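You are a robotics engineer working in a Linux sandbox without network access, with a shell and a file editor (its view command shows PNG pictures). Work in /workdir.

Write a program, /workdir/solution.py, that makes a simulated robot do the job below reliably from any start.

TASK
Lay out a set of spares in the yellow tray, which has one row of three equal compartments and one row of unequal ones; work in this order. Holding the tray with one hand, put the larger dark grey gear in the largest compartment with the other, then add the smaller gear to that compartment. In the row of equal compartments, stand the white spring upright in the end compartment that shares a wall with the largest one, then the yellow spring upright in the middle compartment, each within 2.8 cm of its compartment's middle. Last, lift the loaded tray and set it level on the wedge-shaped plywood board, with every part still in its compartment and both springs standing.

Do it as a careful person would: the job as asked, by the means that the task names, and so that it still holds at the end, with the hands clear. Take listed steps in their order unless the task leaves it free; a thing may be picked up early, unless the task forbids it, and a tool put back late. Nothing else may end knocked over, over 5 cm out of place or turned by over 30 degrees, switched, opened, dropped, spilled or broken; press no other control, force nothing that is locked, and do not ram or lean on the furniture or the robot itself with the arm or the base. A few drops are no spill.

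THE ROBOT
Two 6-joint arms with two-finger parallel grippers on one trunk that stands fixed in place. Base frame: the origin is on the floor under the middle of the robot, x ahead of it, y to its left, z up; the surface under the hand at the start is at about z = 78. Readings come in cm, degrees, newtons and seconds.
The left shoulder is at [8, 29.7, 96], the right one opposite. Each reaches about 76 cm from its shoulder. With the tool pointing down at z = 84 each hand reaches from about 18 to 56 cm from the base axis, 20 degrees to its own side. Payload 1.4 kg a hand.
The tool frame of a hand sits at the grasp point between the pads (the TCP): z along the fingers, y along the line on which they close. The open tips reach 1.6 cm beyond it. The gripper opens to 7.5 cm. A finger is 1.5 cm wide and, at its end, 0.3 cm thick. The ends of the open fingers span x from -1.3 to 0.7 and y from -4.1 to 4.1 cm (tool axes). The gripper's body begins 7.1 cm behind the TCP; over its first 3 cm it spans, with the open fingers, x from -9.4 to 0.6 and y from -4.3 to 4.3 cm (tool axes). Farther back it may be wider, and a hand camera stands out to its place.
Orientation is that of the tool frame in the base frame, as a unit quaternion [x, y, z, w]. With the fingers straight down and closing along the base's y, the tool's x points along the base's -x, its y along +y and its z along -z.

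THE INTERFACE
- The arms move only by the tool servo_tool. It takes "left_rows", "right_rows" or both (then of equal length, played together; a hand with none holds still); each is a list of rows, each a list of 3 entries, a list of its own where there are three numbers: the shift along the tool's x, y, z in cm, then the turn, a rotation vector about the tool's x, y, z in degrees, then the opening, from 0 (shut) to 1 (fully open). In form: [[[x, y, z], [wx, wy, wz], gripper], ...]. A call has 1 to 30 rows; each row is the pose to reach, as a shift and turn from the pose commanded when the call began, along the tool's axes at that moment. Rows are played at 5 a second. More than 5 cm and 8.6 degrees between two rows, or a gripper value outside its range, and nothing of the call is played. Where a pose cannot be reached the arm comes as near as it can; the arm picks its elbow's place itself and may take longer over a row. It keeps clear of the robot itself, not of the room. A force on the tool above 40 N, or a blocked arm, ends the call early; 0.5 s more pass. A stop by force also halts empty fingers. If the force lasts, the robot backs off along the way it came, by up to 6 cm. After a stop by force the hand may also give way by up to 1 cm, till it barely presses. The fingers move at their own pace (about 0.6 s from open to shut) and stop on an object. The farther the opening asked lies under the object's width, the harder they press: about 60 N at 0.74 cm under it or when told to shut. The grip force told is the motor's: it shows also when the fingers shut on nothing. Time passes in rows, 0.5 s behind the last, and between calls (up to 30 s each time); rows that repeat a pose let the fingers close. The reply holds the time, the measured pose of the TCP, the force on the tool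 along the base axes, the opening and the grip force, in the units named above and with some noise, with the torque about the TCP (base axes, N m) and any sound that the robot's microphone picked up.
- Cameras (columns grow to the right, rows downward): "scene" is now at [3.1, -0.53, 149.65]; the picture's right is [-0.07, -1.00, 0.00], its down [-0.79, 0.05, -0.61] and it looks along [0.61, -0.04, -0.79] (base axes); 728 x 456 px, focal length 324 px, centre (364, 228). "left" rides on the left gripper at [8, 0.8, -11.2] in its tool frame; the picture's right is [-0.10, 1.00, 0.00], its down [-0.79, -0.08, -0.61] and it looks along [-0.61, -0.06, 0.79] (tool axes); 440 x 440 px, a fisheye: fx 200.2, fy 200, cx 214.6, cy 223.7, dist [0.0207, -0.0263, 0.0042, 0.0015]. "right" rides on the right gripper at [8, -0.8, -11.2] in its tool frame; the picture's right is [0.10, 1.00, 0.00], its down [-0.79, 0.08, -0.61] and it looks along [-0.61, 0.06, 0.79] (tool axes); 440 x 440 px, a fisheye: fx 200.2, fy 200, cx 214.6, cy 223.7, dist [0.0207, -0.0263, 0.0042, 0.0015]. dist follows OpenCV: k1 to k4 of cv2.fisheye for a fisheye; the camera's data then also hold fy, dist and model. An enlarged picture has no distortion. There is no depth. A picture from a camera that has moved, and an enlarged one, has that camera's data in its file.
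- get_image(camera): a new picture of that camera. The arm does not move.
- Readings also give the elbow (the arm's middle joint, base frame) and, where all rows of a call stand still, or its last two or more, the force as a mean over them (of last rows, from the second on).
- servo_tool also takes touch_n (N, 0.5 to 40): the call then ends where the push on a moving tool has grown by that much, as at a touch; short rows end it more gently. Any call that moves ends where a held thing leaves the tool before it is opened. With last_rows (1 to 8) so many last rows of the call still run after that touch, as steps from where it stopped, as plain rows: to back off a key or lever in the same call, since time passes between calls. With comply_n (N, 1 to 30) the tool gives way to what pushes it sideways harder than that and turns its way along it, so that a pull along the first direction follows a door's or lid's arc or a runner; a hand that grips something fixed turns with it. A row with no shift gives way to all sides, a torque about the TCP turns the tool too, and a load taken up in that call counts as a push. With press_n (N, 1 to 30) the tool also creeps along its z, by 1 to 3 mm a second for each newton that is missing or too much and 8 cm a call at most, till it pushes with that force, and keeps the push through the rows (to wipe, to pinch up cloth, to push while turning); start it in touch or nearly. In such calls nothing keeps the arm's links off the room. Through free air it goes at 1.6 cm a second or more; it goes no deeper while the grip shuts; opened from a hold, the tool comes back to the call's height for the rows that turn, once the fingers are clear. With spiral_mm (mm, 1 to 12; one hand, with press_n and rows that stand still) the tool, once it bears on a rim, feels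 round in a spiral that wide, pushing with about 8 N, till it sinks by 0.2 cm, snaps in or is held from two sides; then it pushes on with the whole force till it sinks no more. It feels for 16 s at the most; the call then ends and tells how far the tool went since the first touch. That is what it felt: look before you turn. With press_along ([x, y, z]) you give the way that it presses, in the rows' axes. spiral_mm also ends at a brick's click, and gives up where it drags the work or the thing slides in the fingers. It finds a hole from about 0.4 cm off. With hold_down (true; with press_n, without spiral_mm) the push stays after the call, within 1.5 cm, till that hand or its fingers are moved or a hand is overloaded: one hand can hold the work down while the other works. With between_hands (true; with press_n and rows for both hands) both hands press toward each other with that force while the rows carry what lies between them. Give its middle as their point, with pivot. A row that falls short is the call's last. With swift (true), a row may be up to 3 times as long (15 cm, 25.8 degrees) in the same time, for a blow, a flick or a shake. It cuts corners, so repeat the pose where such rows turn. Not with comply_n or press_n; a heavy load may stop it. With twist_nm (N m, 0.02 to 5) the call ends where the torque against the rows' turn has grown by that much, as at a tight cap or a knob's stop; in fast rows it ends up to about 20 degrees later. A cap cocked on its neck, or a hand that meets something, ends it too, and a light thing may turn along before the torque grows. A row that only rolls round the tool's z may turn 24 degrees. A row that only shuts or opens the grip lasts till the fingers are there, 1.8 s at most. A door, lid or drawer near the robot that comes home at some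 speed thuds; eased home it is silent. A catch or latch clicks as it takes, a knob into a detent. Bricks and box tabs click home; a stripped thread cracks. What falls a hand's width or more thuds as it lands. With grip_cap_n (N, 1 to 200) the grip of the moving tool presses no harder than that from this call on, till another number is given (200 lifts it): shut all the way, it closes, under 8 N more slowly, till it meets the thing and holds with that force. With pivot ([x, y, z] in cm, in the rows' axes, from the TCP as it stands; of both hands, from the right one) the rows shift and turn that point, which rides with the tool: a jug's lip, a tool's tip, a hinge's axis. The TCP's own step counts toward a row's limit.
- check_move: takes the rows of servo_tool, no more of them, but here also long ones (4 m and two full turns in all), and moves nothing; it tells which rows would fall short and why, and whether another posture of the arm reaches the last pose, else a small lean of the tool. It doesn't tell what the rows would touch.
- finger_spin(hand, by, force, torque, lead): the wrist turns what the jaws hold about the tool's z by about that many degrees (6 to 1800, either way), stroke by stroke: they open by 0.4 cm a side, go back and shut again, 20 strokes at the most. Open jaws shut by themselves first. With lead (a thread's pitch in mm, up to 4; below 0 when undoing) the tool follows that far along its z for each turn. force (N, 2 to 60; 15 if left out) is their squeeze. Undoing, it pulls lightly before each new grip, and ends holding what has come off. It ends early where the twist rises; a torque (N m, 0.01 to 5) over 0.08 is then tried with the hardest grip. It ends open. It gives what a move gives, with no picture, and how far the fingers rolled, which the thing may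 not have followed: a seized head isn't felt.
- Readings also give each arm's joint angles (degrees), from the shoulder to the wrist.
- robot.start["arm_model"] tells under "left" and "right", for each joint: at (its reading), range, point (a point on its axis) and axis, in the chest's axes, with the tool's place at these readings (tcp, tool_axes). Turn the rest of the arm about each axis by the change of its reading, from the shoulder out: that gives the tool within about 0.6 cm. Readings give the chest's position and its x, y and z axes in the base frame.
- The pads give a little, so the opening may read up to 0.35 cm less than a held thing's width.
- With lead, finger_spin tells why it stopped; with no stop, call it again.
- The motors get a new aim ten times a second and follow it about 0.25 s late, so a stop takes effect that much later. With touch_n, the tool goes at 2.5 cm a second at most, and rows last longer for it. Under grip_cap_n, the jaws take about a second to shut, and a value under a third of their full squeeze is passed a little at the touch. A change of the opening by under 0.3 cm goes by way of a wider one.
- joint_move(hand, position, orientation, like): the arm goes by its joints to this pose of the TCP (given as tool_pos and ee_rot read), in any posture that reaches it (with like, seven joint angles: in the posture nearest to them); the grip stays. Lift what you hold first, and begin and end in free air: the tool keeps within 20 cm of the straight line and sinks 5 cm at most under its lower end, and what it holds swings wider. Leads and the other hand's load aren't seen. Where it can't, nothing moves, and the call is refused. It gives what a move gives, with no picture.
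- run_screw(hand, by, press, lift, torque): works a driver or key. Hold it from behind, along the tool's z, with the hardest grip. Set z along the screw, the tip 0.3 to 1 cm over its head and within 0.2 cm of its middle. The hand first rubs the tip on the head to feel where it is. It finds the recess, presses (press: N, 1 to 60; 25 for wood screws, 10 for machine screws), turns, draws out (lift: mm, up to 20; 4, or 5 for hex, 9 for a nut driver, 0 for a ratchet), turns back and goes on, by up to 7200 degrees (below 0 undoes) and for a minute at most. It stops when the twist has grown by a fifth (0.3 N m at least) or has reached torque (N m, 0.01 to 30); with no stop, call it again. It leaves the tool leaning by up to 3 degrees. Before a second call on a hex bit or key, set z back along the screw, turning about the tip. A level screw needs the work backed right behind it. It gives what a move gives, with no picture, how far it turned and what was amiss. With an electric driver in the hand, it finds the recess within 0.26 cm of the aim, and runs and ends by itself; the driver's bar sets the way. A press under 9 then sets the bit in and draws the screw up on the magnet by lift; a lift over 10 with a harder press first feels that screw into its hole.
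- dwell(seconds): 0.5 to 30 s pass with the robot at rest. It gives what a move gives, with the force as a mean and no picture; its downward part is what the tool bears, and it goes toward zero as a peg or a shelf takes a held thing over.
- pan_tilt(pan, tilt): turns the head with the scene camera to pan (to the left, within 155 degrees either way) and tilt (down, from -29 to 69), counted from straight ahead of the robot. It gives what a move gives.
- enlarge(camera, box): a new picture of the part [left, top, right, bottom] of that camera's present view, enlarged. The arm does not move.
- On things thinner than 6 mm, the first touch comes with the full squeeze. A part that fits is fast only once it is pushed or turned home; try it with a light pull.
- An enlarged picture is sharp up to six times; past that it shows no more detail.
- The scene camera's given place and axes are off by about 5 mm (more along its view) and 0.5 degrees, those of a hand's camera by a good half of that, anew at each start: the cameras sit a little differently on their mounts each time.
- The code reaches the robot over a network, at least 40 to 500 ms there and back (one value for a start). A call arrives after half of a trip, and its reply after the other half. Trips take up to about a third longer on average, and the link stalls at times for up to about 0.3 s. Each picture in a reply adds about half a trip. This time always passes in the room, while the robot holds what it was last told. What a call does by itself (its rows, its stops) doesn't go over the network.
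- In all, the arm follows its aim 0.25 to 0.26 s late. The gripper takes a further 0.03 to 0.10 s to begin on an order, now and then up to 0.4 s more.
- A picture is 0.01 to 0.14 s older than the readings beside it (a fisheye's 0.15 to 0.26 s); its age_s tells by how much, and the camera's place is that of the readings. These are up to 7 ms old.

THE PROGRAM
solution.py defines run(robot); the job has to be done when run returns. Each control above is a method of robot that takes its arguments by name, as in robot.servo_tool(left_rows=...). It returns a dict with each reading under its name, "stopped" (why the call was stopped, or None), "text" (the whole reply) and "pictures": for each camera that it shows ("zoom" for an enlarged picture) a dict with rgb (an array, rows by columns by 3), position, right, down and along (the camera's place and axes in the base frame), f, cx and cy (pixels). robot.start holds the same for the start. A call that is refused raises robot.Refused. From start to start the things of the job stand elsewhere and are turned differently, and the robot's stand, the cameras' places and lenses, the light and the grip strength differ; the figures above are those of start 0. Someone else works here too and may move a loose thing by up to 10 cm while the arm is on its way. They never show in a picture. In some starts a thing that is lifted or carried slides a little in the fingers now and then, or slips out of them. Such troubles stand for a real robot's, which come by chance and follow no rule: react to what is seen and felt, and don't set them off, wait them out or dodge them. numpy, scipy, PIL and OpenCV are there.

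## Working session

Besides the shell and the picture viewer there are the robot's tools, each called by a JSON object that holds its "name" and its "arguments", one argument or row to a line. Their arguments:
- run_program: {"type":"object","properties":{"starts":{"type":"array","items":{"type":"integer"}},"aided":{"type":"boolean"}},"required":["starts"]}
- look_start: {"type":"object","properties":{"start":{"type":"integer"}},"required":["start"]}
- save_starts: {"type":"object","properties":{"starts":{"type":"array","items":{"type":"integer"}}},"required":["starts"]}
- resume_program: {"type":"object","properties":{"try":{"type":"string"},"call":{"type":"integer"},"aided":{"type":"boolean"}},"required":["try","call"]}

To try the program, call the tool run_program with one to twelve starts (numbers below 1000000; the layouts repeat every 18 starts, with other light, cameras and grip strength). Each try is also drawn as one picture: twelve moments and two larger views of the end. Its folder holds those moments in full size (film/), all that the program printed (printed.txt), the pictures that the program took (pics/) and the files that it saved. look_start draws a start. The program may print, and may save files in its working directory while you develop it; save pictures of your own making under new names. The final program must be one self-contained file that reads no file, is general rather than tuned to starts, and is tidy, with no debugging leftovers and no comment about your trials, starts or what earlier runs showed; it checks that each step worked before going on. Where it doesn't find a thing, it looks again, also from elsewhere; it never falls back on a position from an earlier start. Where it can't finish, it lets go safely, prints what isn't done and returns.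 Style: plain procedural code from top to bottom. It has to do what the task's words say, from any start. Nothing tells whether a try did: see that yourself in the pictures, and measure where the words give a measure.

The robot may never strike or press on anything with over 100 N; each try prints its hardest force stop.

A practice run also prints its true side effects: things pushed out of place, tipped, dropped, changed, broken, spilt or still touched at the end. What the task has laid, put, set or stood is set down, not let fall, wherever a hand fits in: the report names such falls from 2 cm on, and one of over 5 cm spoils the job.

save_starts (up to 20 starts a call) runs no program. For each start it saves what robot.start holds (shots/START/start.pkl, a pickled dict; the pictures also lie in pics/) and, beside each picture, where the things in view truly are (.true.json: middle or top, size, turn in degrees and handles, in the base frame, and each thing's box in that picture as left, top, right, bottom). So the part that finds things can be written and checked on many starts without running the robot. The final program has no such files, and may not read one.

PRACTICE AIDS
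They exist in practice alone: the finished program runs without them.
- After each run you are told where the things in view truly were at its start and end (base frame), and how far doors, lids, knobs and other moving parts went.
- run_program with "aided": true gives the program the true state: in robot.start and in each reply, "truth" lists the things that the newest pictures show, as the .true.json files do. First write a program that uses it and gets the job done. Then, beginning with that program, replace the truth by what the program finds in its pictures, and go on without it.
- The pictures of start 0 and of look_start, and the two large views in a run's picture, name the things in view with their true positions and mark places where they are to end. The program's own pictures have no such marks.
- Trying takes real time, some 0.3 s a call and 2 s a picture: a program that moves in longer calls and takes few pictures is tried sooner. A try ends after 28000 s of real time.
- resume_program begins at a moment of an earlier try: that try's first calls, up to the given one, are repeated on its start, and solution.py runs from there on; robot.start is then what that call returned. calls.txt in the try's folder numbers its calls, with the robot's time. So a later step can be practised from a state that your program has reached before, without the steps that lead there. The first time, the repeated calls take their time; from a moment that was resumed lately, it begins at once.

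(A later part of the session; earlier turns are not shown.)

```bash
cd /workdir && sed -n 520,980p solution.py
```

```text
def head_correction(picture, tray):
    """The motion of the head camera, in its own axes, that makes the tray stand level on the bench."""
    seen, share = fit_tray(picture, tray, (5, 5, 1.5, 0.8, 0.8, 20), (0.6, 0.3, 0.25))
    if share < 0.6:
        return np.eye(4)
    motion = level_frame(*seen[:2, 3], yaw_of(seen)) @ np.linalg.inv(seen)
    camera = motion @ picture["pose"]
    camera[:2, 3] = picture["pose"][:2, 3]
    return np.linalg.inv(picture["pose"]) @ camera


# ---------------------------------------------------------------- gears and springs

def standing_out(layer, size):
    """How far what is narrower than size rises over its surroundings, less the picture's grain."""
    rise = cv2.morphologyEx(layer, cv2.MORPH_TOPHAT, np.ones((int(size) // 2 * 2 + 1,) * 2, np.uint8))
    return rise - 1.8 * np.percentile(rise, 35)


def part_layers(rgb, name, scale):
    """Where the picture looks like a gear's steel or a spring's coils, and layers that fall off at its outline."""
    rgb = blur(rgb, max(0.7, 0.035 * scale))
    red, green, blue = np.moveaxis(np.log(rgb + 15), -1, 0)
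    yellow = np.clip(yellowness(rgb), 0, 0.6) / 0.2
    if name in GEARS:
        light = np.maximum(red, green)
        dark = (np.percentile(light, 70) - light) / 0.35
        violet = blur(np.maximum((red + blue) / 2 - green, -0.1), 0.06 * scale) / 0.04
        steel = (dark > 1.9 + 0.3 * yellow) | (standing_out(violet, 3.2 * scale) > 1.5 - 0.9 * np.clip(dark, 0, 1))
        steel |= (dark > 1.8) & (standing_out(dark, 3.2 * scale) > 1.45)
        steel = morph(morph(steel, cv2.MORPH_OPEN, 0.15 * scale), cv2.MORPH_CLOSE, 0.9 * scale)
        return morph(steel, cv2.MORPH_OPEN, 0.6 * scale) > 0, [dark, violet, -yellow]
    if name == "white spring":
        white = np.log(rgb.min(-1) * np.clip(1.3 - yellow / 1.5, 0, 1) + 60) / 0.2
        layers = [white, np.minimum(red - blue, 0.1) / 0.07]
    else:
        layers = [yellow, (red - green) / 0.045]
    wire = np.max([standing_out(layer, 0.6 * scale) for layer in layers], 0) > 0.5
    if name == "yellow spring":
        wire |= (yellow > 0.8) & (ndimage.uniform_filter(np.float32(yellow > 0.8), int(8 * scale)) < 0.22)
    coils = morph(wire, cv2.MORPH_CLOSE, scale) > 0
    holes = ndimage.label(~coils)[0]
    coils |= np.bincount(holes.ravel())[holes] < 3 * scale ** 2
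    return morph(coils, cv2.MORPH_OPEN, 0.7 * scale) > 0, layers


def share_at(picture, mask, pixels):
    """For each row of pixels, the share of them that lies in the mask."""
    shown = sample(picture["clear"], pixels)
    return (sample(mask.astype(np.uint8), pixels) * shown).sum(1) / np.maximum(shown.sum(1), 0.3 * shown.shape[1])


def cropped(picture, point, reach):
    middle = project(picture, point)
    half, size = reach * pixels_per_cm(picture, point), np.array(picture["rgb"].shape[1::-1])
    (x0, y0), (x1, y1) = np.clip(middle - half, 0, size - 8).astype(int), np.clip(middle + half, 8, size).astype(int)
    return dict(picture, rgb=picture["rgb"][y0:y1, x0:x1], clear=picture["clear"][y0:y1, x0:x1].copy(),
                cx=picture["cx"] - x0, cy=picture["cy"] - y0)


def covered_by(picture, points):
    """The pixels that a convex body covers."""
    hull = cv2.convexHull(np.clip(project(picture, points), -5000, 5000).round().astype(np.int32))
    return cv2.fillConvexPoly(np.zeros_like(picture["clear"]), hull, 1) > 0


def colours_agree(picture, name, pose):
    """Whether the colours within the outline of a part at this pose are that part's."""
    rgb, shown = picture["rgb"], picture["clear"] > 0
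    inside = covered_by(picture, apply(pose, part_points(name)))
    around = (morph(inside, cv2.MORPH_DILATE, 1.6 * pixels_per_cm(picture, pose[:3, 3])) > 0) & ~inside
    inside, around = rgb[inside & shown], rgb[around & shown]
    if not len(inside) or not len(around):
        return False
    usual = np.percentile(rgb[..., 0], 70)
    darkest, whitest = np.percentile(inside[:, 0], 15) / usual, np.percentile(inside.min(-1), 85) / usual
    if name in GEARS:
        red, green, _ = np.percentile(inside, 60, 0)
        return np.percentile(inside[:, 0], 6) < 0.3 * usual and red < 1.2 * green + 3
    yellow = (yellowness(inside) < 0.3).mean() < 0.1 + 0.75 * (yellowness(around) < 0.3).mean()
    return yellow if name == "yellow spring" else not yellow and darkest + whitest > 1.2


def fit_part(picture, name, poses, reach, gaps):
    """Slide each of the poses level, by up to reach, till the part fits the picture; gives the best and its score.

    gaps tells how far points are from other things.
    """
    scale = pixels_per_cm(picture, poses[0][:3, 3])
    alike, layers = part_layers(picture["rgb"], name, scale)
    near = morph(alike, cv2.MORPH_DILATE, 0.8 * scale)
    core = np.outer(span(0.35, 0.175), [0, 0, PARTS[name]["height"]])
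    halo = 0.15 if name in GEARS else 0.3
    fits = [(pose, 0.0) for pose in poses]
    for reach, step, gap in ((reach, 0.16, 0.18), (0.2, 0.04, 0.1)):
        soft = [blur(layer, 0.4 * gap * scale) for layer in layers]
        tried = [(poses[0], 0.0)]
        for pose, _ in fits:
            shifts = lattice(span(reach, step), span(reach, step), [0])[:, None]
            shifts = shifts[sample(near, project(picture, pose[:3, 3] + shifts))[:, 0] > 0]
            shifts = shifts[(gaps(apply(pose, core) + shifts) > 0.45 * PARTS[name]["radius"]).all(1)]
            if not len(shifts):
                continue
            points, normals = outline(picture, apply(pose, part_points(name)), 96)
            pixels = project(picture, points + shifts)
            middle = pixels.mean(1, keepdims=True)
            inner = middle + (pixels - middle) * np.resize([0.35, 0.85, 0.65], len(points))[:, None]
            filled = share_at(picture, alike, inner) - 0.8 * share_at(picture, alike, pixels + halo * scale * normals)
            edged = outline_scores(picture, soft, pixels, normals, max(gap * scale, 1.2), 5)
            scores = np.clip(1.3 * filled - 0.15, 0, 1) * edged
            tried.append((shifted(pose, shifts[scores.argmax(), 0]), float(scores.max())))
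        fits = sorted(tried, key=lambda fit: -fit[1])[:4]
    return fits[0]


def resting(name, place, yaw=0.0, lean=0.0):
    """The pose of a part over a place on the floor: upright, or tipped by lean toward yaw."""
    rotation = turn([0, 0, yaw]) @ turn([0, lean, 0])
    return frame(np.add(place, [0, 0, -(part_points(name) @ rotation[2]).min()]), rotation)


def upright(pose):
    return abs(pose[2, 2]) > 0.95


def likely_places(pictures, name, allowed, known):
    """The places on the bench where a patch that looks like the part stands out most from all that is round it."""
    def as_layer(picture):
        scale = picture["f"] * -picture["pose"][2, 2] / (picture["pose"][2, 3] - BENCH)
        alike = part_layers(picture["rgb"], name, scale)[0]
        for other, pose in known.items():
            alike &= ~covered_by(picture, apply(pose, 1.3 * part_points(other)))
        return dict(picture, rgb=np.dstack(3 * [np.float32(alike)]))

    layer, covered = mosaic(map(as_layer, pictures), PARTS[name]["height"] / 2)
    layer = blur(layer[..., 0], 0.45 * MAP_SCALE)
    layer = cv2.morphologyEx(layer, cv2.MORPH_TOPHAT, np.ones((1, 8 * MAP_SCALE + 1), np.uint8))  # drops the seam
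    radius = (2.3 if name in GEARS else 3.3) * MAP_SCALE
    around = [np.roll(layer, (round(radius * np.cos(a)), round(radius * np.sin(a))), (0, 1))
              for a in np.linspace(0, 2 * np.pi, 12, endpoint=False)]
    rise = (layer - np.sort(around, 0)[-4]) * (allowed & (morph(covered, cv2.MORPH_ERODE, 3 * MAP_SCALE) > 0))
    peaks = (rise == morph(rise, cv2.MORPH_DILATE, 3 * MAP_SCALE)) & (rise > 0.3)
    return MAP[peaks][np.argsort(-rise[peaks])[:8]]


# ---------------------------------------------------------------- the hands, by sight

def mask_hand(picture, tool, width):
    """Mark the pixels that a gripper at this pose hides."""
    bodies = [finger_corners(width, side, FINGER[i:i + 2]) for side in (-1, 1) for i in range(len(FINGER) - 1)]
    bodies += [lattice((-9.6, 0.6), np.linspace(-1, 1, 7) * max(4.6, width / 2 + 2.4), (-9.2, -5.8)),
               lattice((-7.5, -1.3), (-3.1, 0, 3.1), (-26, -16, -9))]
    for body in bodies:
        pixels = np.clip(project(picture, apply(tool, body)), -5000, 5000)
        hull = cv2.convexHull(pixels.round().astype(np.int32))
        cv2.fillConvexPoly(picture["clear"], hull, 0)
        cv2.polylines(picture["clear"], [hull], True, 0, max(2, int(0.25 * pixels_per_cm(picture, tool[:3, 3]))))


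def fingertip_offset(picture, tool, width):
    """How far the fingertips show from where the hand camera's data put them, in the tool's axes, and a score."""
    scale = pixels_per_cm(picture, tool[:3, 3])
    edges = [outline(picture, apply(tool, finger_corners(width, side, FINGER[:2])), 70) for side in (-1, 1)]
    points, normals = (np.vstack(part) for part in zip(*edges))
    front = apply(np.linalg.inv(tool), points)[:, 2] > 0.15
    light = np.log(picture["rgb"] + 10.0)
    dark, grey = -light.max(-1) / 0.6, -np.minimum(np.ptp(light, axis=-1), 0.4) / 0.12
    offset, score = np.zeros(3), 0.0
    for reach, step, gap in ((0.96, 0.12, 0.16), (0.24, 0.03, 0.06)):
        shifts = offset + lattice(span(reach, step), span(reach, step), span(reach, step))
        pixels = project(picture, points[front] + shifts[:, None] @ tool[:3, :3].T)
        soft = [blur(layer, 0.5 * gap * scale) for layer in (dark, grey)]
        scores = outline_scores(picture, soft, pixels, normals[front], gap * scale)
        best = np.argmax(scores - step * norm(shifts) ** 2)
        offset, score = shifts[best], scores[best]
    return offset, score


def match_patches(picture, bench_pattern, bench_mask, reach):
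    """Patches of the bench in a hand picture: where its pose puts them and where they lie on the map."""
    camera, half = picture["pose"][:3, 3], 12
    sight = min(2.4 * (camera[2] - BENCH) + 6, 34)
    rows, columns = (np.flatnonzero(abs(axis - at) < sight + 4) for axis, at in zip((MAP_X, MAP_Y), camera))
    if min(len(rows), len(columns)) < 4 * half:
        return np.zeros((0, 3)), np.zeros((0, 3))
    grid = MAP[np.ix_(rows, columns)]
    rgb, shown = from_above(picture, grid)
    pattern, mask = mottle(rgb, shown & (norm(grid[..., :2] - camera[:2]) < sight))
    known = np.pad(bench_pattern, reach)[rows[0]:, columns[0]:]
    box = (2 * half + 1,) * 2
    usable = (cv2.blur(mask, box) > 0.55) & (cv2.blur(bench_mask[np.ix_(rows, columns)], box) > 0.4)
    placed, mapped = [], []
    for i, j in lattice(range(half, len(rows) - half, 10), range(half, len(columns) - half, 10)):
        if not usable[i, j]:
            continue
        match = cv2.matchTemplate(known[i - half:i + half + 2 * reach + 1, j - half:j + half + 2 * reach + 1],
                                  pattern[i - half:i + half + 1, j - half:j + half + 1], cv2.TM_CCORR_NORMED)
        a, b = np.unravel_index(match.argmax(), match.shape)
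        if 0 < a < 2 * reach and 0 < b < 2 * reach and 0.27 < match[a, b] < 0.999:
            fine = [0.5 * (m[0] - m[2]) / (m[0] + m[2] - 2 * m[1] - 1e-9)
                    for m in (match[a - 1:a + 2, b], match[a, b - 1:b + 2])]
            placed.append(grid[i, j])
            mapped.append(grid[i, j] + np.array([a + fine[0] - reach, b + fine[1] - reach, 0]) / MAP_SCALE)
    return np.reshape(placed, (-1, 3)), np.reshape(mapped, (-1, 3))


def camera_change(camera, placed, mapped, tolerance):
    """The small motion of a camera that brings most patches to their places on the map, and how many."""
    def landing(change):
        eye, rays = camera + change[:3], (placed - camera) @ turn(change[3:]).T
        return (eye + rays * (BENCH - eye[2]) / rays[:, 2:] - mapped)[:, :2]

    prior = np.diag(0.03 / np.array([1, 1, 1, 3, 3, 3]))
    start = landing(np.zeros(6))
    slopes = np.stack([(landing(0.01 * unit) - start) / 0.01 for unit in np.eye(6)], -1)
    draws = np.random.default_rng(0).integers(len(placed), size=(600, 3))
    rows, misses = slopes[draws].reshape(-1, 6, 6), start[draws].reshape(-1, 6, 1)
    across = rows.transpose(0, 2, 1)
    changes = -np.linalg.solve(across @ rows + 9 * prior @ prior, across @ misses)[..., 0]
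    agreeing = norm(start + np.einsum("nij,kj->kni", slopes, changes)) < tolerance
    best = agreeing.sum(1).argmax()
    change, good = changes[best], agreeing[best]
    for _ in range(2):
        change = least_squares(lambda trial: np.r_[landing(trial)[good].ravel(), prior @ trial], change,
                               loss="soft_l1", f_scale=0.06).x
        good = norm(landing(change)) < tolerance
    return change, int(good.sum())


def register(picture, bench_pattern, bench_mask):
    """The motion that takes a hand picture's pose to its true one, or None if the bench's pattern isn't found."""
    for reaches in ((9, 4, 3), (22, 12, 6, 3)):
        motion, count = np.eye(4), 0
        for reach in reaches:
            moved = reposed(picture, motion)
            placed, mapped = match_patches(moved, bench_pattern, bench_mask, reach)
            if len(placed) < 8:
                count = 0
                break
            change, count = camera_change(moved["pose"][:3, 3], placed, mapped, 0.3 if reach > 4 else 0.17)
            motion = nudge(change, moved["pose"][:3, 3]) @ motion
        if count >= max(25, 0.6 * len(placed)):
            return motion
    return None


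# ---------------------------------------------------------------- the arms

def new_arm(start, hand):
    """An arm's geometry and all that is kept track of for it."""
    model, chest = start["arm_model"][hand], np.array(start["chest position"])
    points, axes = model["point"] + chest, np.array(model["axis"])
    wrist = points[6] + axes[6] * ((points[5] - points[6]) @ axes[6])
    outward = np.cross(axes[1], [0, 0, 1])
    links = np.array([points[3] - points[1], points[4] - points[3], wrist - points[4]])
    leans = np.degrees(np.arctan2(links @ outward, links[:, 2]))
    limits = np.delete(np.array(model["range"], float), 2, 0)
    limits[2, 0] = LEAST_ELBOW_BEND
    return dict(hand=hand, base=np.r_[points[0, :2], points[1, 2]], step=(points[1] - points[0]) @ outward,
                lengths=norm(links), zero=wrap(np.diff(np.r_[0, leans]) - np.array(model["at"])[[1, 3, 4]]),
                wrist=np.array(model["tool_axes"]) @ (wrist - model["tcp"] - chest), sense=axes[0, 2], limits=limits,
                lead=np.zeros(6), shift=np.zeros(3), twist=np.zeros(3), tip_offset=None,
                opening=FULL_OPEN, holds=None, in_hand=None, claim=None, parked=False)


def joints_for(arm, poses):
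    """The six joint angles for poses of the tool, as the motors read them."""
    rotation = poses[..., :3, :3]
    wrist = poses[..., :3, 3] + rotation @ arm["wrist"] - arm["base"]
    azimuth = np.arctan2(wrist[..., 1], wrist[..., 0])
    outward = np.stack([np.cos(azimuth), np.sin(azimuth), 0 * azimuth], -1)
    sideways = np.einsum("...i,...ij->j...", np.cross([0, 0, 1], outward), rotation)
    pitch = np.arctan2((rotation[..., 2] * outward).sum(-1), rotation[..., 2, 2]) % (2 * np.pi)
    upper, fore, last = arm["lengths"]
    out = norm(wrist[..., :2]) - arm["step"] - last * np.sin(pitch)
    up = wrist[..., 2] - last * np.cos(pitch)
    bend = np.arccos(np.clip((out ** 2 + up ** 2 - upper ** 2 - fore ** 2) / (2 * upper * fore), -1, 1))
    lift = np.arctan2(out, up) - np.arctan2(fore * np.sin(bend), upper + fore * np.cos(bend))
    sway, roll = np.arcsin(np.clip(sideways[2], -1, 1)), np.arctan2(-sideways[0], sideways[1])
    sense = arm["sense"]
    angles = np.stack([sense * azimuth, lift, bend, pitch - lift - bend, np.pi / 2 - sense * sway, -sense * roll], -1)
    return np.degrees(angles) - np.r_[0, arm["zero"], 0, 0]


def pose_for(arm, joints):
    """The tool's pose for six joint angles."""
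    sense, leans = arm["sense"], np.cumsum(joints[1:4] + arm["zero"])
    spin = turn([0, 0, sense * joints[0]])
    rotation = spin @ turn([0, leans[2], 0]) @ turn([sense * (joints[4] - 90), 0, 0]) @ turn([0, 0, sense * joints[5]])
    out, up = arm["lengths"] @ np.sin(np.radians(leans)), arm["lengths"] @ np.cos(np.radians(leans))
    return frame(arm["base"] + spin @ [arm["step"] + out, 0, up] - rotation @ arm["wrist"], rotation)


def azimuth_of(arm, points):
    return np.degrees(np.arctan2(points[..., 1] - arm["base"][1], points[..., 0] - arm["base"][0]))


def tool_pose(point, heading, tilt, short=0.0):
    """The tool so far short of a point, with its fingers closing level, pointing down and by tilt toward heading."""
    return frame(point, turn([0, 0, heading]) @ turn([0, 180 - tilt, 0])) @ frame([0, 0, -short])


def corrected(arm, poses, sense=1):
    """From poses as the motors read them to poses on the map, or back with sense -1."""
    spins = turn(azimuth_of(arm, poses[..., :3, 3])[..., None] * [0, 0, 1])
    poses = poses.copy()
    poses[..., :3, :3] = turn(sense * spins @ arm["twist"]) @ poses[..., :3, :3]
    poses[..., :3, 3] += sense * arm["shift"]
    return poses


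def joints_at(arm, poses):
    """The joint angles for poses on the map."""
    return joints_for(arm, corrected(arm, np.asarray(poses), -1))


def joint_room(arm, joints):
    """How many degrees are left to the nearest joint limit."""
    return np.minimum(joints - arm["limits"][:, 0], arm["limits"][:, 1] - joints).min(-1)


def hand_pose(arm):
    return corrected(arm, arm["read"])


def take_readings(world, reply):
    for hand in SIDE:
        world[hand]["read"] = frame(reply[f"{hand}_tool_pos"], Rotation.from_quat(reply[f"{hand}_ee_rot"]).as_matrix())
        world[hand]["width"] = reply[f"{hand}_gripper_width"]
    return reply


def play(world, arm, steps, **options):
    """Play rows, given as poses relative to the one now commanded."""
    arm["parked"], origin = False, np.eye(4)
    for first in range(0, len(steps), 30):
        rows = [[step[:3, 3].tolist(), turn_vector(step[:3, :3]).tolist(), float(arm["opening"] / FULL_OPEN)]
                for step in np.linalg.inv(origin) @ steps[first:first + 30]]
        origin = steps[first:first + 30][-1]
        reply = take_readings(world, world["robot"].servo_tool(**{f"{arm['hand']}_rows": rows}, **options))
        if reply["stopped"]:
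            arm["lead"] = np.zeros(6)
            if "left the tool" in reply["stopped"]:
                lost, arm["holds"] = arm["holds"], None
                raise Mishap(f"the {lost or 'load'} has slipped out")
            raise Mishap(f"the {arm['hand']} hand was stopped: {reply['stopped']}")


def paced(arm, poses, speed):
    """A path taken at about this speed in cm/s, starting and ending softly, as one pose a row."""
    lengths = [max(distance, angle / 1.7, 1e-6) for distance, angle in map(apart, poses[:-1], poses[1:])]
    lengths = np.maximum(lengths, speed * (abs(np.diff(joints_at(arm, poses), axis=0)) / JOINT_SPEEDS).max(1))
    ends = np.r_[0, np.cumsum(lengths)]
    count = int(ends[-1] / (speed / 5)) + 2
    strides = np.minimum(np.minimum(np.arange(count), np.arange(count)[::-1]) + 1, 3)
    reached = np.cumsum(strides) / strides.sum() * ends[-1]
    pieces = np.minimum(np.searchsorted(ends, reached), len(lengths)) - 1
    return [between(poses[i], poses[i + 1], [(at - ends[i]) / lengths[i]])[0] for i, at in zip(pieces, reached)]


def follow(world, arm, path, speed):
    """Follow a path on the map. Each joint is led by as much as friction holds it back."""
    before = joints_for(arm, arm["read"])
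    wanted = joints_at(arm, paced(arm, path, speed))
    lead, aims = arm["lead"], [pose_for(arm, before + arm["lead"])]
    for joints, step in zip(wanted, np.diff(np.vstack([before, wanted]), axis=0)):
        lead = np.clip(lead + 8 * step, -JOINT_LAG, JOINT_LAG)
        aim = pose_for(arm, joints + lead)
        count = int(max(np.array(apart(aims[-1], aim)) / ROW_LIMITS)) + 1
        aims.extend(between(aims[-1], aim, np.arange(1, count + 1) / count))
    play(world, arm, np.linalg.inv(aims[0]) @ np.array(aims[1:] + 2 * aims[-1:]))
    behind = wanted[-1] + lead - joints_for(arm, arm["read"])
    arm["lead"] = np.where(abs(lead) == JOINT_LAG, lead, np.clip(behind, -JOINT_LAG, JOINT_LAG))


def move(world, arm, target, speed=6.0):
    """Go straight to a pose on the map."""
    if not close_to(hand_pose(arm), target, 0.14, 1.0):
        follow(world, arm, [hand_pose(arm), target], speed)


def set_fingers(world, arm, opening, force=200):
    arm["opening"] = min(opening, FULL_OPEN)
    play(world, arm, np.tile(np.eye(4), (3, 1, 1)), grip_cap_n=force)


def drawn_in(arm, outward):
    azimuth = outward * SIDE[arm["hand"]]
    return tool_pose([*(arm["base"][:2] + turn([0, 0, azimuth])[:2, 0] * 33), BENCH + PARK_HEIGHT], azimuth, 20)


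def swing(world, arm, outward):
    """Swing the drawn-in arm round its base, high over the bench."""
    pose = drawn_in(arm, outward)
    joints = joints_for(arm, pose)
    reply = take_readings(world, world["robot"].joint_move(
        hand=arm["hand"], position=pose[:3, 3].tolist(), like=np.insert(joints, 2, 0).tolist(),
        orientation=Rotation.from_matrix(pose[:3, :3]).as_quat().tolist()))
    arm["lead"], arm["parked"] = np.clip(joints - joints_for(arm, arm["read"]), -JOINT_LAG, JOINT_LAG), False
    if reply["stopped"]:
        raise Mishap(f"the {arm['hand']} arm was stopped: {reply['stopped']}")


def route(arm, start, end, height, bulge=0.0):
    """Poses that lead up to a height, across in a bow and down, drawn in where the arm would be stretched."""
    shares = np.linspace(0, 1, 17)
    azimuths = azimuth_of(arm, np.array([start, end])[:, :3, 3])
    spin = np.diff(azimuths + wrap([yaw_of(start), yaw_of(end)] - azimuths))[0]
    across = between(start, frame(end[:3, 3], turn([0, 0, -spin]) @ end[:3, :3]), shares)
    across[:, :3, :3] = turn(np.outer(shares, [0, 0, spin])) @ across[:, :3, :3]
    way = end[:3, 3] - start[:3, 3]
    across[:, :3, 3] += np.outer(np.sin(np.pi * shares), np.cross([0, 0, bulge], way) / max(norm(way), 1))
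    across[:, 2, 3] = max(BENCH + height, min(start[2, 3], end[2, 3]))
    for _ in range(30):
        stretched = joints_at(arm, across)[:, 2] < EASY_ELBOW_BEND
        inward = arm["base"][:2] - across[:, :2, 3]
        across[:, :2, 3] += 0.4 * stretched[:, None] * inward / norm(inward)[:, None]
        if not stretched.any():
            break
    up, down = between(start, across[0], [0, 0.33, 0.66]), between(across[-1], end, [0.33, 0.66, 1])
    return np.concatenate([up, across, down])


# ---------------------------------------------------------------- what is known of the bench

def floor_under(world, points):
    """The height of what bears a thing at these points: the tray's floor, the board or the bench."""
    floor = BENCH + BOARD_THICKNESS * (outside_board(world["board"], points) < 0)
    return np.where(outside_tray(world["tray"], points) < 0, world["tray"][2, 3] + TRAY_FLOOR, floor)


def room(world, points, ignore=()):
    """How far points are from the nearest thing on the bench. For the tray's walls each row of them is one body."""
    gap = world["edge"] + FREE_DEPTH - points[..., 0]
    if "clutter" not in ignore:
        gap = np.minimum(gap, np.maximum(on_map(world["clutter"], points), points[..., 2] - BENCH - CLUTTER_HEIGHT))
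    if "tray" not in ignore:
        gap = np.minimum(gap, wall_room(apply(np.linalg.inv(world["tray"]), points))[..., None])
    for name, pose in world["parts"].items():
        if name not in ignore:
            x, y, z = np.moveaxis(apply(np.linalg.inv(pose), points), -1, 0)
            beside, beyond = np.hypot(x, y) - PARTS[name]["radius"], abs(z) - PARTS[name]["height"] / 2
            gap = np.minimum(gap, np.maximum(beside, beyond))
    return gap


def bare_bench(world, points, ignore=()):
    """How far points on the bench are from anything but its bare top."""
    return np.min([room(world, points + [0, 0, 0.5], ["tray", *ignore]), outside_tray(world["tray"], points) - 0.5,
                   outside_board(world["board"], points) + 0.5, points[..., 0] - world["edge"] + 0.5], 0)


def load_of(world):
    return [name for name, pose in world["parts"].items() if outside_tray(world["tray"], pose[:3, 3]) < 0]


def put_tray(world, tray):
    """Note a new pose of the tray, and of what lies in it."""
    for name in load_of(world):
        world["parts"][name] = tray @ np.linalg.inv(world["tray"]) @ world["parts"][name]
```

```bash
cd /workdir && sed -n 980,1420p solution.py
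```

```text
        world["parts"][name] = tray @ np.linalg.inv(world["tray"]) @ world["parts"][name]
    world["tray"] = tray


def missing_parts(world):
    return [name for name in PARTS if name not in world["parts"]]


def in_place(world, name):
    """Whether a part is in its compartment; a spring must also stand upright near the middle."""
    if name not in world["parts"]:
        return False
    pose, (low, high) = np.linalg.inv(world["tray"]) @ world["parts"][name], np.array(PARTS[name]["cell"])
    inside = all(low < pose[:2, 3]) and all(pose[:2, 3] < high)
    return inside and (name in GEARS or upright(pose) and norm(pose[:2, 3] - (low + high) / 2) < 2.4)


def on_board(world):
    return "board" in world and norm(world["tray"][:2, 3] - board_middle(world["board"])) < 1.8


def undone(world):
    missing = [f"the {name} is not in its place" for name in PARTS if not in_place(world, name)]
    return missing + ([] if on_board(world) else ["the tray is not on the board"])


# ---------------------------------------------------------------- looking

def without_hands(picture, world):
    for hand in SIDE:
        if not world[hand]["parked"]:
            mask_hand(picture, hand_pose(world[hand]), world[hand]["width"])
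    return picture


def turn_head(world, pan):
    take_readings(world, world["robot"].pan_tilt(pan=pan, tilt=HEAD_TILT))
    world["scene"] = picture_from(world["robot"].get_image(camera="scene"), "scene")


def head_look(world, point, focal):
    """An enlarged picture from the head camera, round a point and with about this focal length."""
    scene = world["scene"]
    size = np.array(scene["rgb"].shape[1::-1])
    half = size / 2 * scene["f"] / focal
    middle = np.clip(project(scene, np.asarray(point, float)), half, size - half)
    box = [int(edge) for edge in np.r_[middle - half, middle + half]]
    picture = picture_from(world["robot"].enlarge(camera="scene", box=box), "zoom")
    picture["pose"] = picture["pose"] @ world["head_fix"]
    return without_hands(picture, world)


def hand_picture(world, arm, picture):
    """A picture from a hand's camera, placed on the map."""
    picture = reposed(picture, hand_pose(arm) @ frame(-arm["tip_offset"]) @ np.linalg.inv(arm["read"]))
    return without_hands(picture, world)


def hand_look(world, arm):
    """A picture from a hand's camera. The bench's pattern in it corrects the hand's pose.

    A large correction is checked with a later picture, as the arm may still have been swaying.
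    """
    for again in range(3):
        if again:
            take_readings(world, world["robot"].dwell(seconds=1))
        picture = hand_picture(world, arm, picture_from(world["robot"].get_image(camera=arm["hand"]), arm["hand"]))
        motion = register(picture, *world["mottle"])
        if motion is not None:
            picture, believed, read = reposed(picture, motion), hand_pose(arm), arm["read"]
            seen = motion @ believed
            arm["shift"] = seen[:3, 3] - read[:3, 3]
            arm["twist"] = turn_vector(seen[:3, :3] @ read[:3, :3].T) @ turn([0, 0, azimuth_of(arm, read[:3, 3])])
        if again if motion is None else close_to(seen, believed, 0.8, 2):
            break
    return picture


def hand_close_up(world, arm, wide, point, reach):
    """An enlargement of the hand camera's present wide picture round a point."""
    half = min(reach * pixels_per_cm(wide, point), 110)
    middle = np.clip(project(wide, point), half, np.array(wide["rgb"].shape[1::-1]) - half)
    box = [int(edge) for edge in np.r_[middle - half, middle + half]]
    return hand_picture(world, arm, picture_from(world["robot"].enlarge(camera=arm["hand"], box=box), "zoom"))


def clear_view(world, picture, name, point, reach):
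    """The picture round a point, with the walls and the other parts that stand before it masked."""
    picture, tray = cropped(picture, point, reach), world["tray"]
    camera = picture["pose"][:3, 3]
    eye, behind = apply(np.linalg.inv(tray), [camera, point])
    for first, last in WALLS:
        across = int(first[1] == last[1])
        if (eye[across] - first[across]) * (behind[across] - first[across]) < 0:
            foot = np.linspace([*first, 0], [*last, 0], 9)
            pixels = project(picture, apply(tray, np.vstack([foot, foot[::-1] + [0, 0, TRAY_HEIGHT]])))
            cv2.fillPoly(picture["clear"], [np.clip(pixels, -5000, 5000).round().astype(np.int32)], 0)
    for other, pose in world["parts"].items():
        if other != name:
            picture["clear"][covered_by(picture, apply(pose, part_points(other)))] = 0
    return picture


def hidden(world, picture, name, pose):
    """Whether walls, fingers or other parts hide much of a part at this pose."""
    view = clear_view(world, picture, name, pose[:3, 3], 4)
    inside = covered_by(view, apply(pose, part_points(name)))
    return view["clear"][inside].sum() <= 0.65 * inside.sum()


def foot_first(world, name, pose):
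    """A fallen spring's pose with the right end as its foot: the one nearer to where the foot last was."""
    foot = apply({name: pose, **world["earlier"], **world["parts"]}[name], [0, 0, -PARTS[name]["height"] / 2])
    backward = pose[2, 2] < 0.1 and pose[:2, 2] @ (foot[:2] - pose[:2, 3]) > 0
    return pose @ frame([0, 0, 0], turn([0, 180 * backward, 0]))


def see_part(world, picture, name, near, reach):
    """The pose in which a part best fits the picture within reach of a point, and the score."""
    def gaps(points):
        return room(world, points, [name, "clutter"])

    place = np.r_[near[:2], floor_under(world, np.r_[near[:2], BENCH])]
    view = clear_view(world, picture, name, resting(name, place)[:3, 3], 1.4 * reach + 4)
    pose, score = fit_part(view, name, [resting(name, place)], reach, gaps)
    if 0.02 < score < 0.75:
        propped = AGAINST_A_WALL if outside_tray(world["tray"], place) < 2 else []
        for lean, headings, trust in GEAR_FALLS if name in GEARS else SPRING_FALLS + propped:
            poses = [resting(name, place, yaw, lean) for yaw in range(0, headings, 12)]
            fallen, fit = fit_part(view, name, poses, reach + 0.6, gaps)
            if trust * fit > score:
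                pose, score = fallen, trust * fit
    if reach > 1 and score > 0.2:
        return see_part(world, picture, name, pose[:3, 3], 0.8)
    score *= colours_agree(view, name, pose)
    if name in GEARS:
        return resting(name, np.r_[pose[:2, 3], place[2]]), score
    return pose if upright(pose) else foot_first(world, name, pose), score


def look_at_part(world, arm, name):
    """Correct a part's pose with a hand's camera, as far as it is in sight."""
    pose = world["parts"][name]
    picture = hand_close_up(world, arm, hand_look(world, arm), pose[:3, 3], 4.8)
    seen, score = see_part(world, picture, name, pose[:3, 3], 0.9)
    if score > 0.5:
        world["parts"][name] = seen
    elif score < 0.25 and not hidden(world, picture, name, pose):
        raise Mishap(f"the {name} is not where it should be")


def find_parts(world, pictures, close_up, stowed):
    """Find the parts not yet known, on the bench or in the tray, the plainest first.

    stowed tells where parts were left in the tray. A gear is taken to be still there if its place is hidden and it
    shows nowhere else.
    """
    def fitted(picture, name, near, reach):
        pose, score = see_part(world, picture, name, near, reach)
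        expected = name in stowed and norm(pose[:3, 3] - stowed[name][:3, 3]) < 0.8
        return dict(name=name, pose=pose, score=score + 0.15 * expected, search=(picture, name, near, reach))

    cells = apply(world["tray"], np.pad(CELLS.mean(1), ((0, 0), (0, 1))))
    depth = MAP[..., 0] - world["edge"]
    bench = (depth > 0.5) & (depth < SEARCH_DEPTH) & (world["clutter"] > 0.3) & (outside_tray(world["tray"], MAP) > 0.3)
    bench &= np.min([norm(MAP[..., :2] - world[hand]["base"][:2]) for hand in SIDE], 0) < 68
    fits = []
    for name in missing_parts(world):
        fits += [fitted(close_up, name, cell, 2.8) for cell in cells]
        for place in likely_places(pictures, name, bench, world["parts"]):
            fits.append(fitted(best_picture(pictures, place), name, place, 1.2))
        if name in stowed and name in GEARS and hidden(world, close_up, name, stowed[name]):
            fits.append(dict(name=name, pose=stowed[name], score=0.65, search=None))
    while any(fit["score"] > 0.42 for fit in fits):
        best = max(fits, key=lambda fit: fit["score"])
        world["parts"][best["name"]] = best["pose"]
        fits = [fitted(*fit["search"]) if fit["search"] and apart(fit["pose"], best["pose"])[0] < 4 else fit
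                for fit in fits if fit["name"] != best["name"]]


def survey(world):
    """Find everything anew with the head camera, both arms being out of the way."""
    tiles = [head_look(world, [49, y, BENCH], 1000) for y in (46, -46, 0)]
    tray = find_tray(tiles)
    if tray is None:
        raise Unseen("the tray is not in sight")
    close_up = head_look(world, tray[:3, 3] + [0, 0, 2], 1700)
    if "board" not in world:
        fix = head_correction(close_up, tray)
        world["head_fix"] = world["head_fix"] @ fix
        tray = close_up["pose"] @ fix @ np.linalg.inv(close_up["pose"]) @ tray
        for picture in tiles + [close_up]:
            picture["pose"] = picture["pose"] @ fix
    board = refit_board(tiles, world["board"]) if "board" in world else find_board(tiles)
    if board is None:
        raise Unseen("the board is not in sight")
    tray = standing_tray(close_up, tray, board)
    put_tray(world, tray)
    stowed = {name: world["parts"][name] for name in load_of(world)}
    rgb, covered = mosaic(tiles)
    edge, odd = bench_layout(rgb, covered)
    odd &= morph((yellowness(rgb) > 0.3) & (outside_tray(tray, MAP) < 5), cv2.MORPH_DILATE, 7) == 0
    odd &= (outside_tray(tray, MAP) > 1.5) & (outside_board(board, MAP) > 1.2)
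    clutter = ndimage.binary_propagation(odd & (MAP[..., 0] > edge + SEARCH_DEPTH), mask=odd)
    clutter |= morph(odd, cv2.MORPH_OPEN, 4.2 * MAP_SCALE) > 0
    world["earlier"].update(world["parts"])
    world.update(board=board, edge=edge, parts={}, mottle=mottle(rgb, covered & (MAP[..., 0] > edge + 0.5)),
                 clutter=distance_from(clutter | (MAP[..., 0] > MAP_X[-2])))
    for _ in range(2):  # a part in a huddle may show only once its neighbours are known
        find_parts(world, tiles, close_up, stowed)


def see_tray(world, picture, least=0.5):
    """Correct the standing tray's pose from a hand picture; gives the correction."""
    seen, share = fit_tray(picture, world["tray"], (1, 1, 0.3, 1.5, 1.5, 8))
    if share < least:
        seen = find_tray([head_look(world, world["tray"][:3, 3], 800)])
        if seen is not None:
            put_tray(world, seen)
        raise Mishap("the tray is not where it should be")
    change = level_frame(*seen[:2, 3], yaw_of(seen), world["tray"][2, 3]) @ np.linalg.inv(world["tray"])
    put_tray(world, change @ world["tray"])
    return change


def see_held_tray(world, arm):
    """Measure how the lifted tray lies in the fingers."""
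    picture = hand_look(world, arm)
    tray, share = fit_tray(picture, hand_pose(arm) @ arm["in_hand"], (0.5, 0.5, 0.5, 8, 8, 8))
    if share < 0.3 or arm["width"] < LEAST_WALL:
        raise Mishap("the tray does not lie in the fingers as it should")
    arm["in_hand"] = np.linalg.inv(hand_pose(arm)) @ tray


# ---------------------------------------------------------------- planning

def strain(margin, ample):
    """A cost that is nil with an ample margin, 1 with none, and endless below that."""
    return np.where(margin < 0, np.inf, (1 - np.clip(margin / ample, 0, 1)) ** 2)


def squeeze(margins, ample):
    """The cost of the margins along a way. It may be as tight as its ends are, but otherwise must not touch."""
    if margins.min() < min(0, margins[0] - 0.2, margins[-1] - 0.2):
        return np.inf
    return max(0, 1 - margins[2:-2].min() / ample) ** 2 + (np.maximum(0, 1 - margins / ample / 2.5) ** 2).mean() / 3


def cheapest(poses, costs, count):
    order = np.argsort(costs)[:min(count, np.isfinite(costs).sum())]
    return np.array(poses)[order], costs[order]


def hand_points(width):
    """Points on the fingers, and round the gripper's body and camera."""
    points = [lattice(np.linspace(-10, 1, 6), span(4.8, 2.4), (-5.6, -9)),
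              lattice((7, 10.2), (-1.6, 1.6), (-10.4, -13.6))]
    for z in (1.6, 1.1, 0.6, 0.1, -0.4, -0.9, -1.5, -2.1, -2.8, -3.5, -4.4):
        back, front, thick = (np.interp(-z, -FINGER[:, 0], FINGER[:, k]) for k in (1, 2, 3))
        faces = np.outer((-1, 1), (width / 2, width / 2 + thick)).ravel()
        points.append(lattice(np.linspace(back, front, int(front - back) // 2 + 2), faces, [z]))
    return np.vstack(points)


def held_points(arm):
    """Points on what a hand holds, in the tool's axes."""
    return apply(arm["in_hand"], tray_points() if arm["holds"] == "tray" else part_points(arm["holds"], 8))


def arm_balls(arm, poses):
    """The middles of the balls that enclose a hand, its wrist and the forearm."""
    joints = joints_for(arm, poses)
    leans = np.cumsum(joints[:, 1:4] + arm["zero"], 1)
    upper, last = (Rotation.from_euler("ZY", np.c_[arm["sense"] * joints[:, 0], leans[:, k]], True) for k in (0, 2))
    wrists = poses @ frame(arm["wrist"])
    wrists[:, :3, :3] = last.as_matrix()
    wrists, elbows = apply_each(wrists, WRIST_BALLS[:, :3]), arm["base"] + upper.apply([0, 0, arm["lengths"][0]])
    forearms = wrists[:, -1:] + FOREARM_BALLS[:, :1] * (elbows[:, None] - wrists[:, -1:])
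    return np.concatenate([apply_each(poses, HAND_BALLS[:, :3]), wrists, forearms], 1)


def arm_gaps(arm, poses, other, other_poses):
    """The spare room between the arms, for each pose of the one and each pose of the other."""
    first, second = arm_balls(arm, poses), arm_balls(other, other_poses)
    radii = np.r_[HAND_BALLS[:, 3], WRIST_BALLS[:, 3], FOREARM_BALLS[:, 1]]
    distances = cdist(first.reshape(-1, 3), second.reshape(-1, 3)).reshape(*first.shape[:2], *second.shape[:2])
    return (distances - radii - radii[:, None, None]).min((1, 3)) - ARM_GAP


def other_arm(world, arm):
    return world["left" if arm["hand"] == "right" else "right"]


def bench_in_sight(world, poses):
    """The area of bare bench by which a hand's camera can find its place at each pose."""
    cameras = apply_each(poses, HAND_CAMERA[None])
    rays = lattice(span(21, 3.5), span(21, 3.5), [BENCH]) - cameras * [0, 0, 1]
    seen = (rays * (poses[:, :3, :3] @ HAND_VIEW)[:, None]).sum(-1) > 0.47 * norm(rays)
    seen &= (norm(rays[..., :2]) < 6 - 2.4 * rays[..., 2]) & (bare_bench(world, cameras + rays, PARTS) > 1.8)
    return 3.5 ** 2 * seen.sum(1)


def reach_costs(arm, poses):
    """How awkward it is for an arm to come down to each of these poses."""
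    joints = joints_at(arm, [poses, raised(poses, HOVER)])
    askew = ((joints[0, ..., 4] - 90) / 70) ** 2 + (joints[0, ..., 5] / 200) ** 2
    return 1.5 * strain(joint_room(arm, joints).min(0), 19) + askew


def pose_costs(world, arm, poses, width, ignore, least, ample):
    """How awkward poses are, with the view, mishaps there, the other hand and the room to things (least to ample)."""
    costs, other = reach_costs(arm, poses), other_arm(world, arm)
    good = np.isfinite(costs)
    if not good.any():
        return costs
    poses = poses[good]
    points = apply_each(poses, hand_points(width))
    nearest = room(world, points, ignore).min(1)
    costs[good] += 2 * strain(nearest - least, ample - least) + 12 * np.maximum(0.4 - nearest, 0) ** 2
    costs[good] += strain((points[..., 2] - floor_under(world, points)).min(1) + 0.3, 0.3)
    costs[good] += 2 * strain(bench_in_sight(world, poses), 260)
    for failed in world["failed"]:
        costs[good] += 0.6 * (abs(poses - failed) < [0.25, 0.25, 0.25, 1.5]).all((1, 2))
    if other["claim"] is not None:
        gaps = np.min([arm_gaps(arm, raised(poses, by), other, other["claim"][None])[:, 0] for by in (0, HOVER)], 0)
        costs[good] += 2 * strain(gaps - np.clip(outside_tray(world["tray"], poses[:, :3, 3]), 0, 2.5), 2.2)
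    return costs


def plan_route(world, arm, start, end):
    """The cost of the best way for a hand and its load from start to end, and that way."""
    points, other, held = hand_points(arm["opening"] or arm["width"]), other_arm(world, arm), arm["holds"]
    lowest, ignore = TRAVEL_HEIGHT, [held] + (load_of(world) if held == "tray" else [])
    if held:
        lowest, points = max(start[2, 3], end[2, 3]) - BENCH, np.vstack([points, held_points(arm)])
    best = np.inf, None
    for lift, bulge in lattice((0, 1.2, 2.4, 4), (0, -3, 3, -6, 6, -10, 10, -15, 15)):
        cost = lift / 2 + abs(bulge) / 30
        if cost < best[0]:
            path = route(arm, start, end, lowest + lift, bulge)
            cost += 3 * squeeze(room(world, apply_each(path, points), ignore).min(1), 0.9)
            cost += squeeze(joint_room(arm, joints_at(arm, path)) + 3, 3)
            if held:
                cost += 2 * squeeze((path @ arm["in_hand"])[:, 0, 3] - world["edge"] - 2, 4)
            if other["claim"] is not None:
                cost += 2 * squeeze(arm_gaps(arm, path, other, other["claim"][None])[:, 0], 2.2)
            best = min(best, (cost, path), key=lambda option: option[0])
    return best


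def ways_to_hold(name, fallen):
    """Poses of a part in the tool's axes, each with a cost, for the tilts of the tool when the part stands."""
    for tilt in range(-90, 91, 5) if fallen else range(0, 46, 5):
        if name in GEARS:
            tips = 0.1 + 0.6 * np.sin(np.radians(tilt)) - PARTS[name]["height"] / 2
            grips = [tool_pose([0.1, 0, tips], 0, tilt, FINGERTIP)]
        else:
            grips = [tool_pose([0, 0, up], 0, tilt, FINGERTIP / 2) for up in (0.7, -0.3)[:1 + fallen]]
        for rank, grip in enumerate(grips):
            yield np.linalg.inv(grip), min(((tilt - 15) / 50) ** 2, 0.5) + 0.2 * rank


def same_poses(poses, step):
    """All the poses, in steps round its axis, in which a part lies just as in these."""
    return np.asarray(poses)[:, None] @ np.array([level_frame(0, 0, by, 0) for by in range(0, 360, step)])


def jaw_width(world, name, point):
    """How wide the fingers open round a part: less where the tray's walls are near."""
    slack = 0.9 if outside_tray(world["tray"], point) > 2.5 else 0.35 if name in GEARS else 0.55
    return 2 * (PARTS[name]["radius"] + slack)


def plan_drop(world, arm, name, in_hand, goals, goal_costs):
    """The cost and the pose of the hand for the best way to set a held part down in one of these poses.

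    In the tray a gear may touch down on its rim first, so that the fingers stand steeper between the walls.
    """
    if not len(goals):
        return np.inf, None
    point = goals[0][:3, 3]
    leans = np.array((0, 10, 20) if name in GEARS and outside_tray(world["tray"], point) < 0 else (0,))
    landings = np.array([resting(name, [0, 0, -PARTS[name]["height"] / 2], 0, lean) for lean in leans])
    poses = same_poses(goals, 15)[:, :, None] @ landings @ np.linalg.inv(in_hand)
    costs = np.broadcast_to(goal_costs[:, None, None] + (leans / 30) ** 2, poses.shape[:3]).ravel()
    poses = poses.reshape(-1, 4, 4)
    likely = np.argsort(costs + reach_costs(arm, poses))[:900]
    costs = costs[likely] + pose_costs(world, arm, poses[likely], jaw_width(world, name, point), [name], -0.1, 0.7)
    return costs.min(), poses[likely[costs.argmin()]]


def plan_transfer(world, arm, name, goals, goal_costs):
    """The cost of taking a part to one of these poses, the hand's pose to grip it and its pose in the hand.

    Beside a wall the open fingers may come down off its middle; shutting, they draw it to theirs.
    """
    part = world["parts"][name]
    width, alike = jaw_width(world, name, part[:3, 3]), same_poses([part], 10)[0]
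    asides = np.array([frame([0, side * (width / 2 - PARTS[name]["radius"]), 0]) for side in (0, -0.6, 0.6)])
    best = np.inf, None, None
    for in_hand, cost in sorted(ways_to_hold(name, not upright(part)), key=lambda way: way[1]):
        grips = (alike @ np.linalg.inv(in_hand) @ asides[:, None]).reshape(-1, 4, 4)
        costs = cost + pose_costs(world, arm, grips, width, [name], -0.1, 1.2) + np.repeat([0, 1, 1], len(alike))
        if costs.min() < best[0]:
            grip = grips[costs.argmin()]
            total, drop = plan_drop(world, arm, name, in_hand, goals, goal_costs + costs.min())
            if total < best[0]:
                empty, laden = dict(arm, opening=width), dict(arm, opening=width, holds=name, in_hand=in_hand)
                total += plan_route(world, empty, drawn_in(arm, AHEAD), raised(grip, HOVER))[0] / 4
                total += plan_route(world, laden, raised(grip, HOVER + 0.4), raised(drop, HOVER))[0] / 2
            best = min(best, (total, grip, in_hand), key=lambda option: option[0])
    return best


def cell_goals(world, name):
    """How a part may stand in its compartment, with costs. The larger gear leaves room for the smaller."""
    low, high = PARTS[name]["cell"]
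    if name in GEARS:
        offsets = lattice(span(1, 0.5), span(1, 0.5)) * ((high - low) / 2 - PARTS[name]["radius"] - 0.55)
    else:
        offsets = lattice(span(0.4, 0.4), span(0.8, 0.8))
    spots = apply(world["tray"], np.c_[(low + high) / 2 + offsets, np.full(len(offsets), TRAY_FLOOR)])
    costs = 3 * strain(room(world, spots + [0, 0, 0.5], [name, "tray"]) - PARTS[name]["radius"], 1.6)
    if name in SPRINGS:
        costs += 0.3 * norm(offsets)
    elif name == GEARS[0]:
        costs += 3 * strain(abs(offsets[:, 0]), 2.0)
    return cheapest([resting(name, spot) for spot in spots], costs, 25)


def bench_spots(world, ignore=()):
    """Free spots on the bare bench, with costs."""
    spots = lattice(world["edge"] + np.arange(3.5, 24, 2.5), span(45, 3), [BENCH])
    gaps = bare_bench(world, spots, ignore)
    return spots[gaps > 3], strain(gaps[gaps > 3] - 3, 3)


def handy_goals(world, name, lean):
    """Poses on the bench from which the left hand can take a part well, or stand it up if it lies, with costs."""
    left = world["left"]
    spots, costs = bench_spots(world, [name])
```

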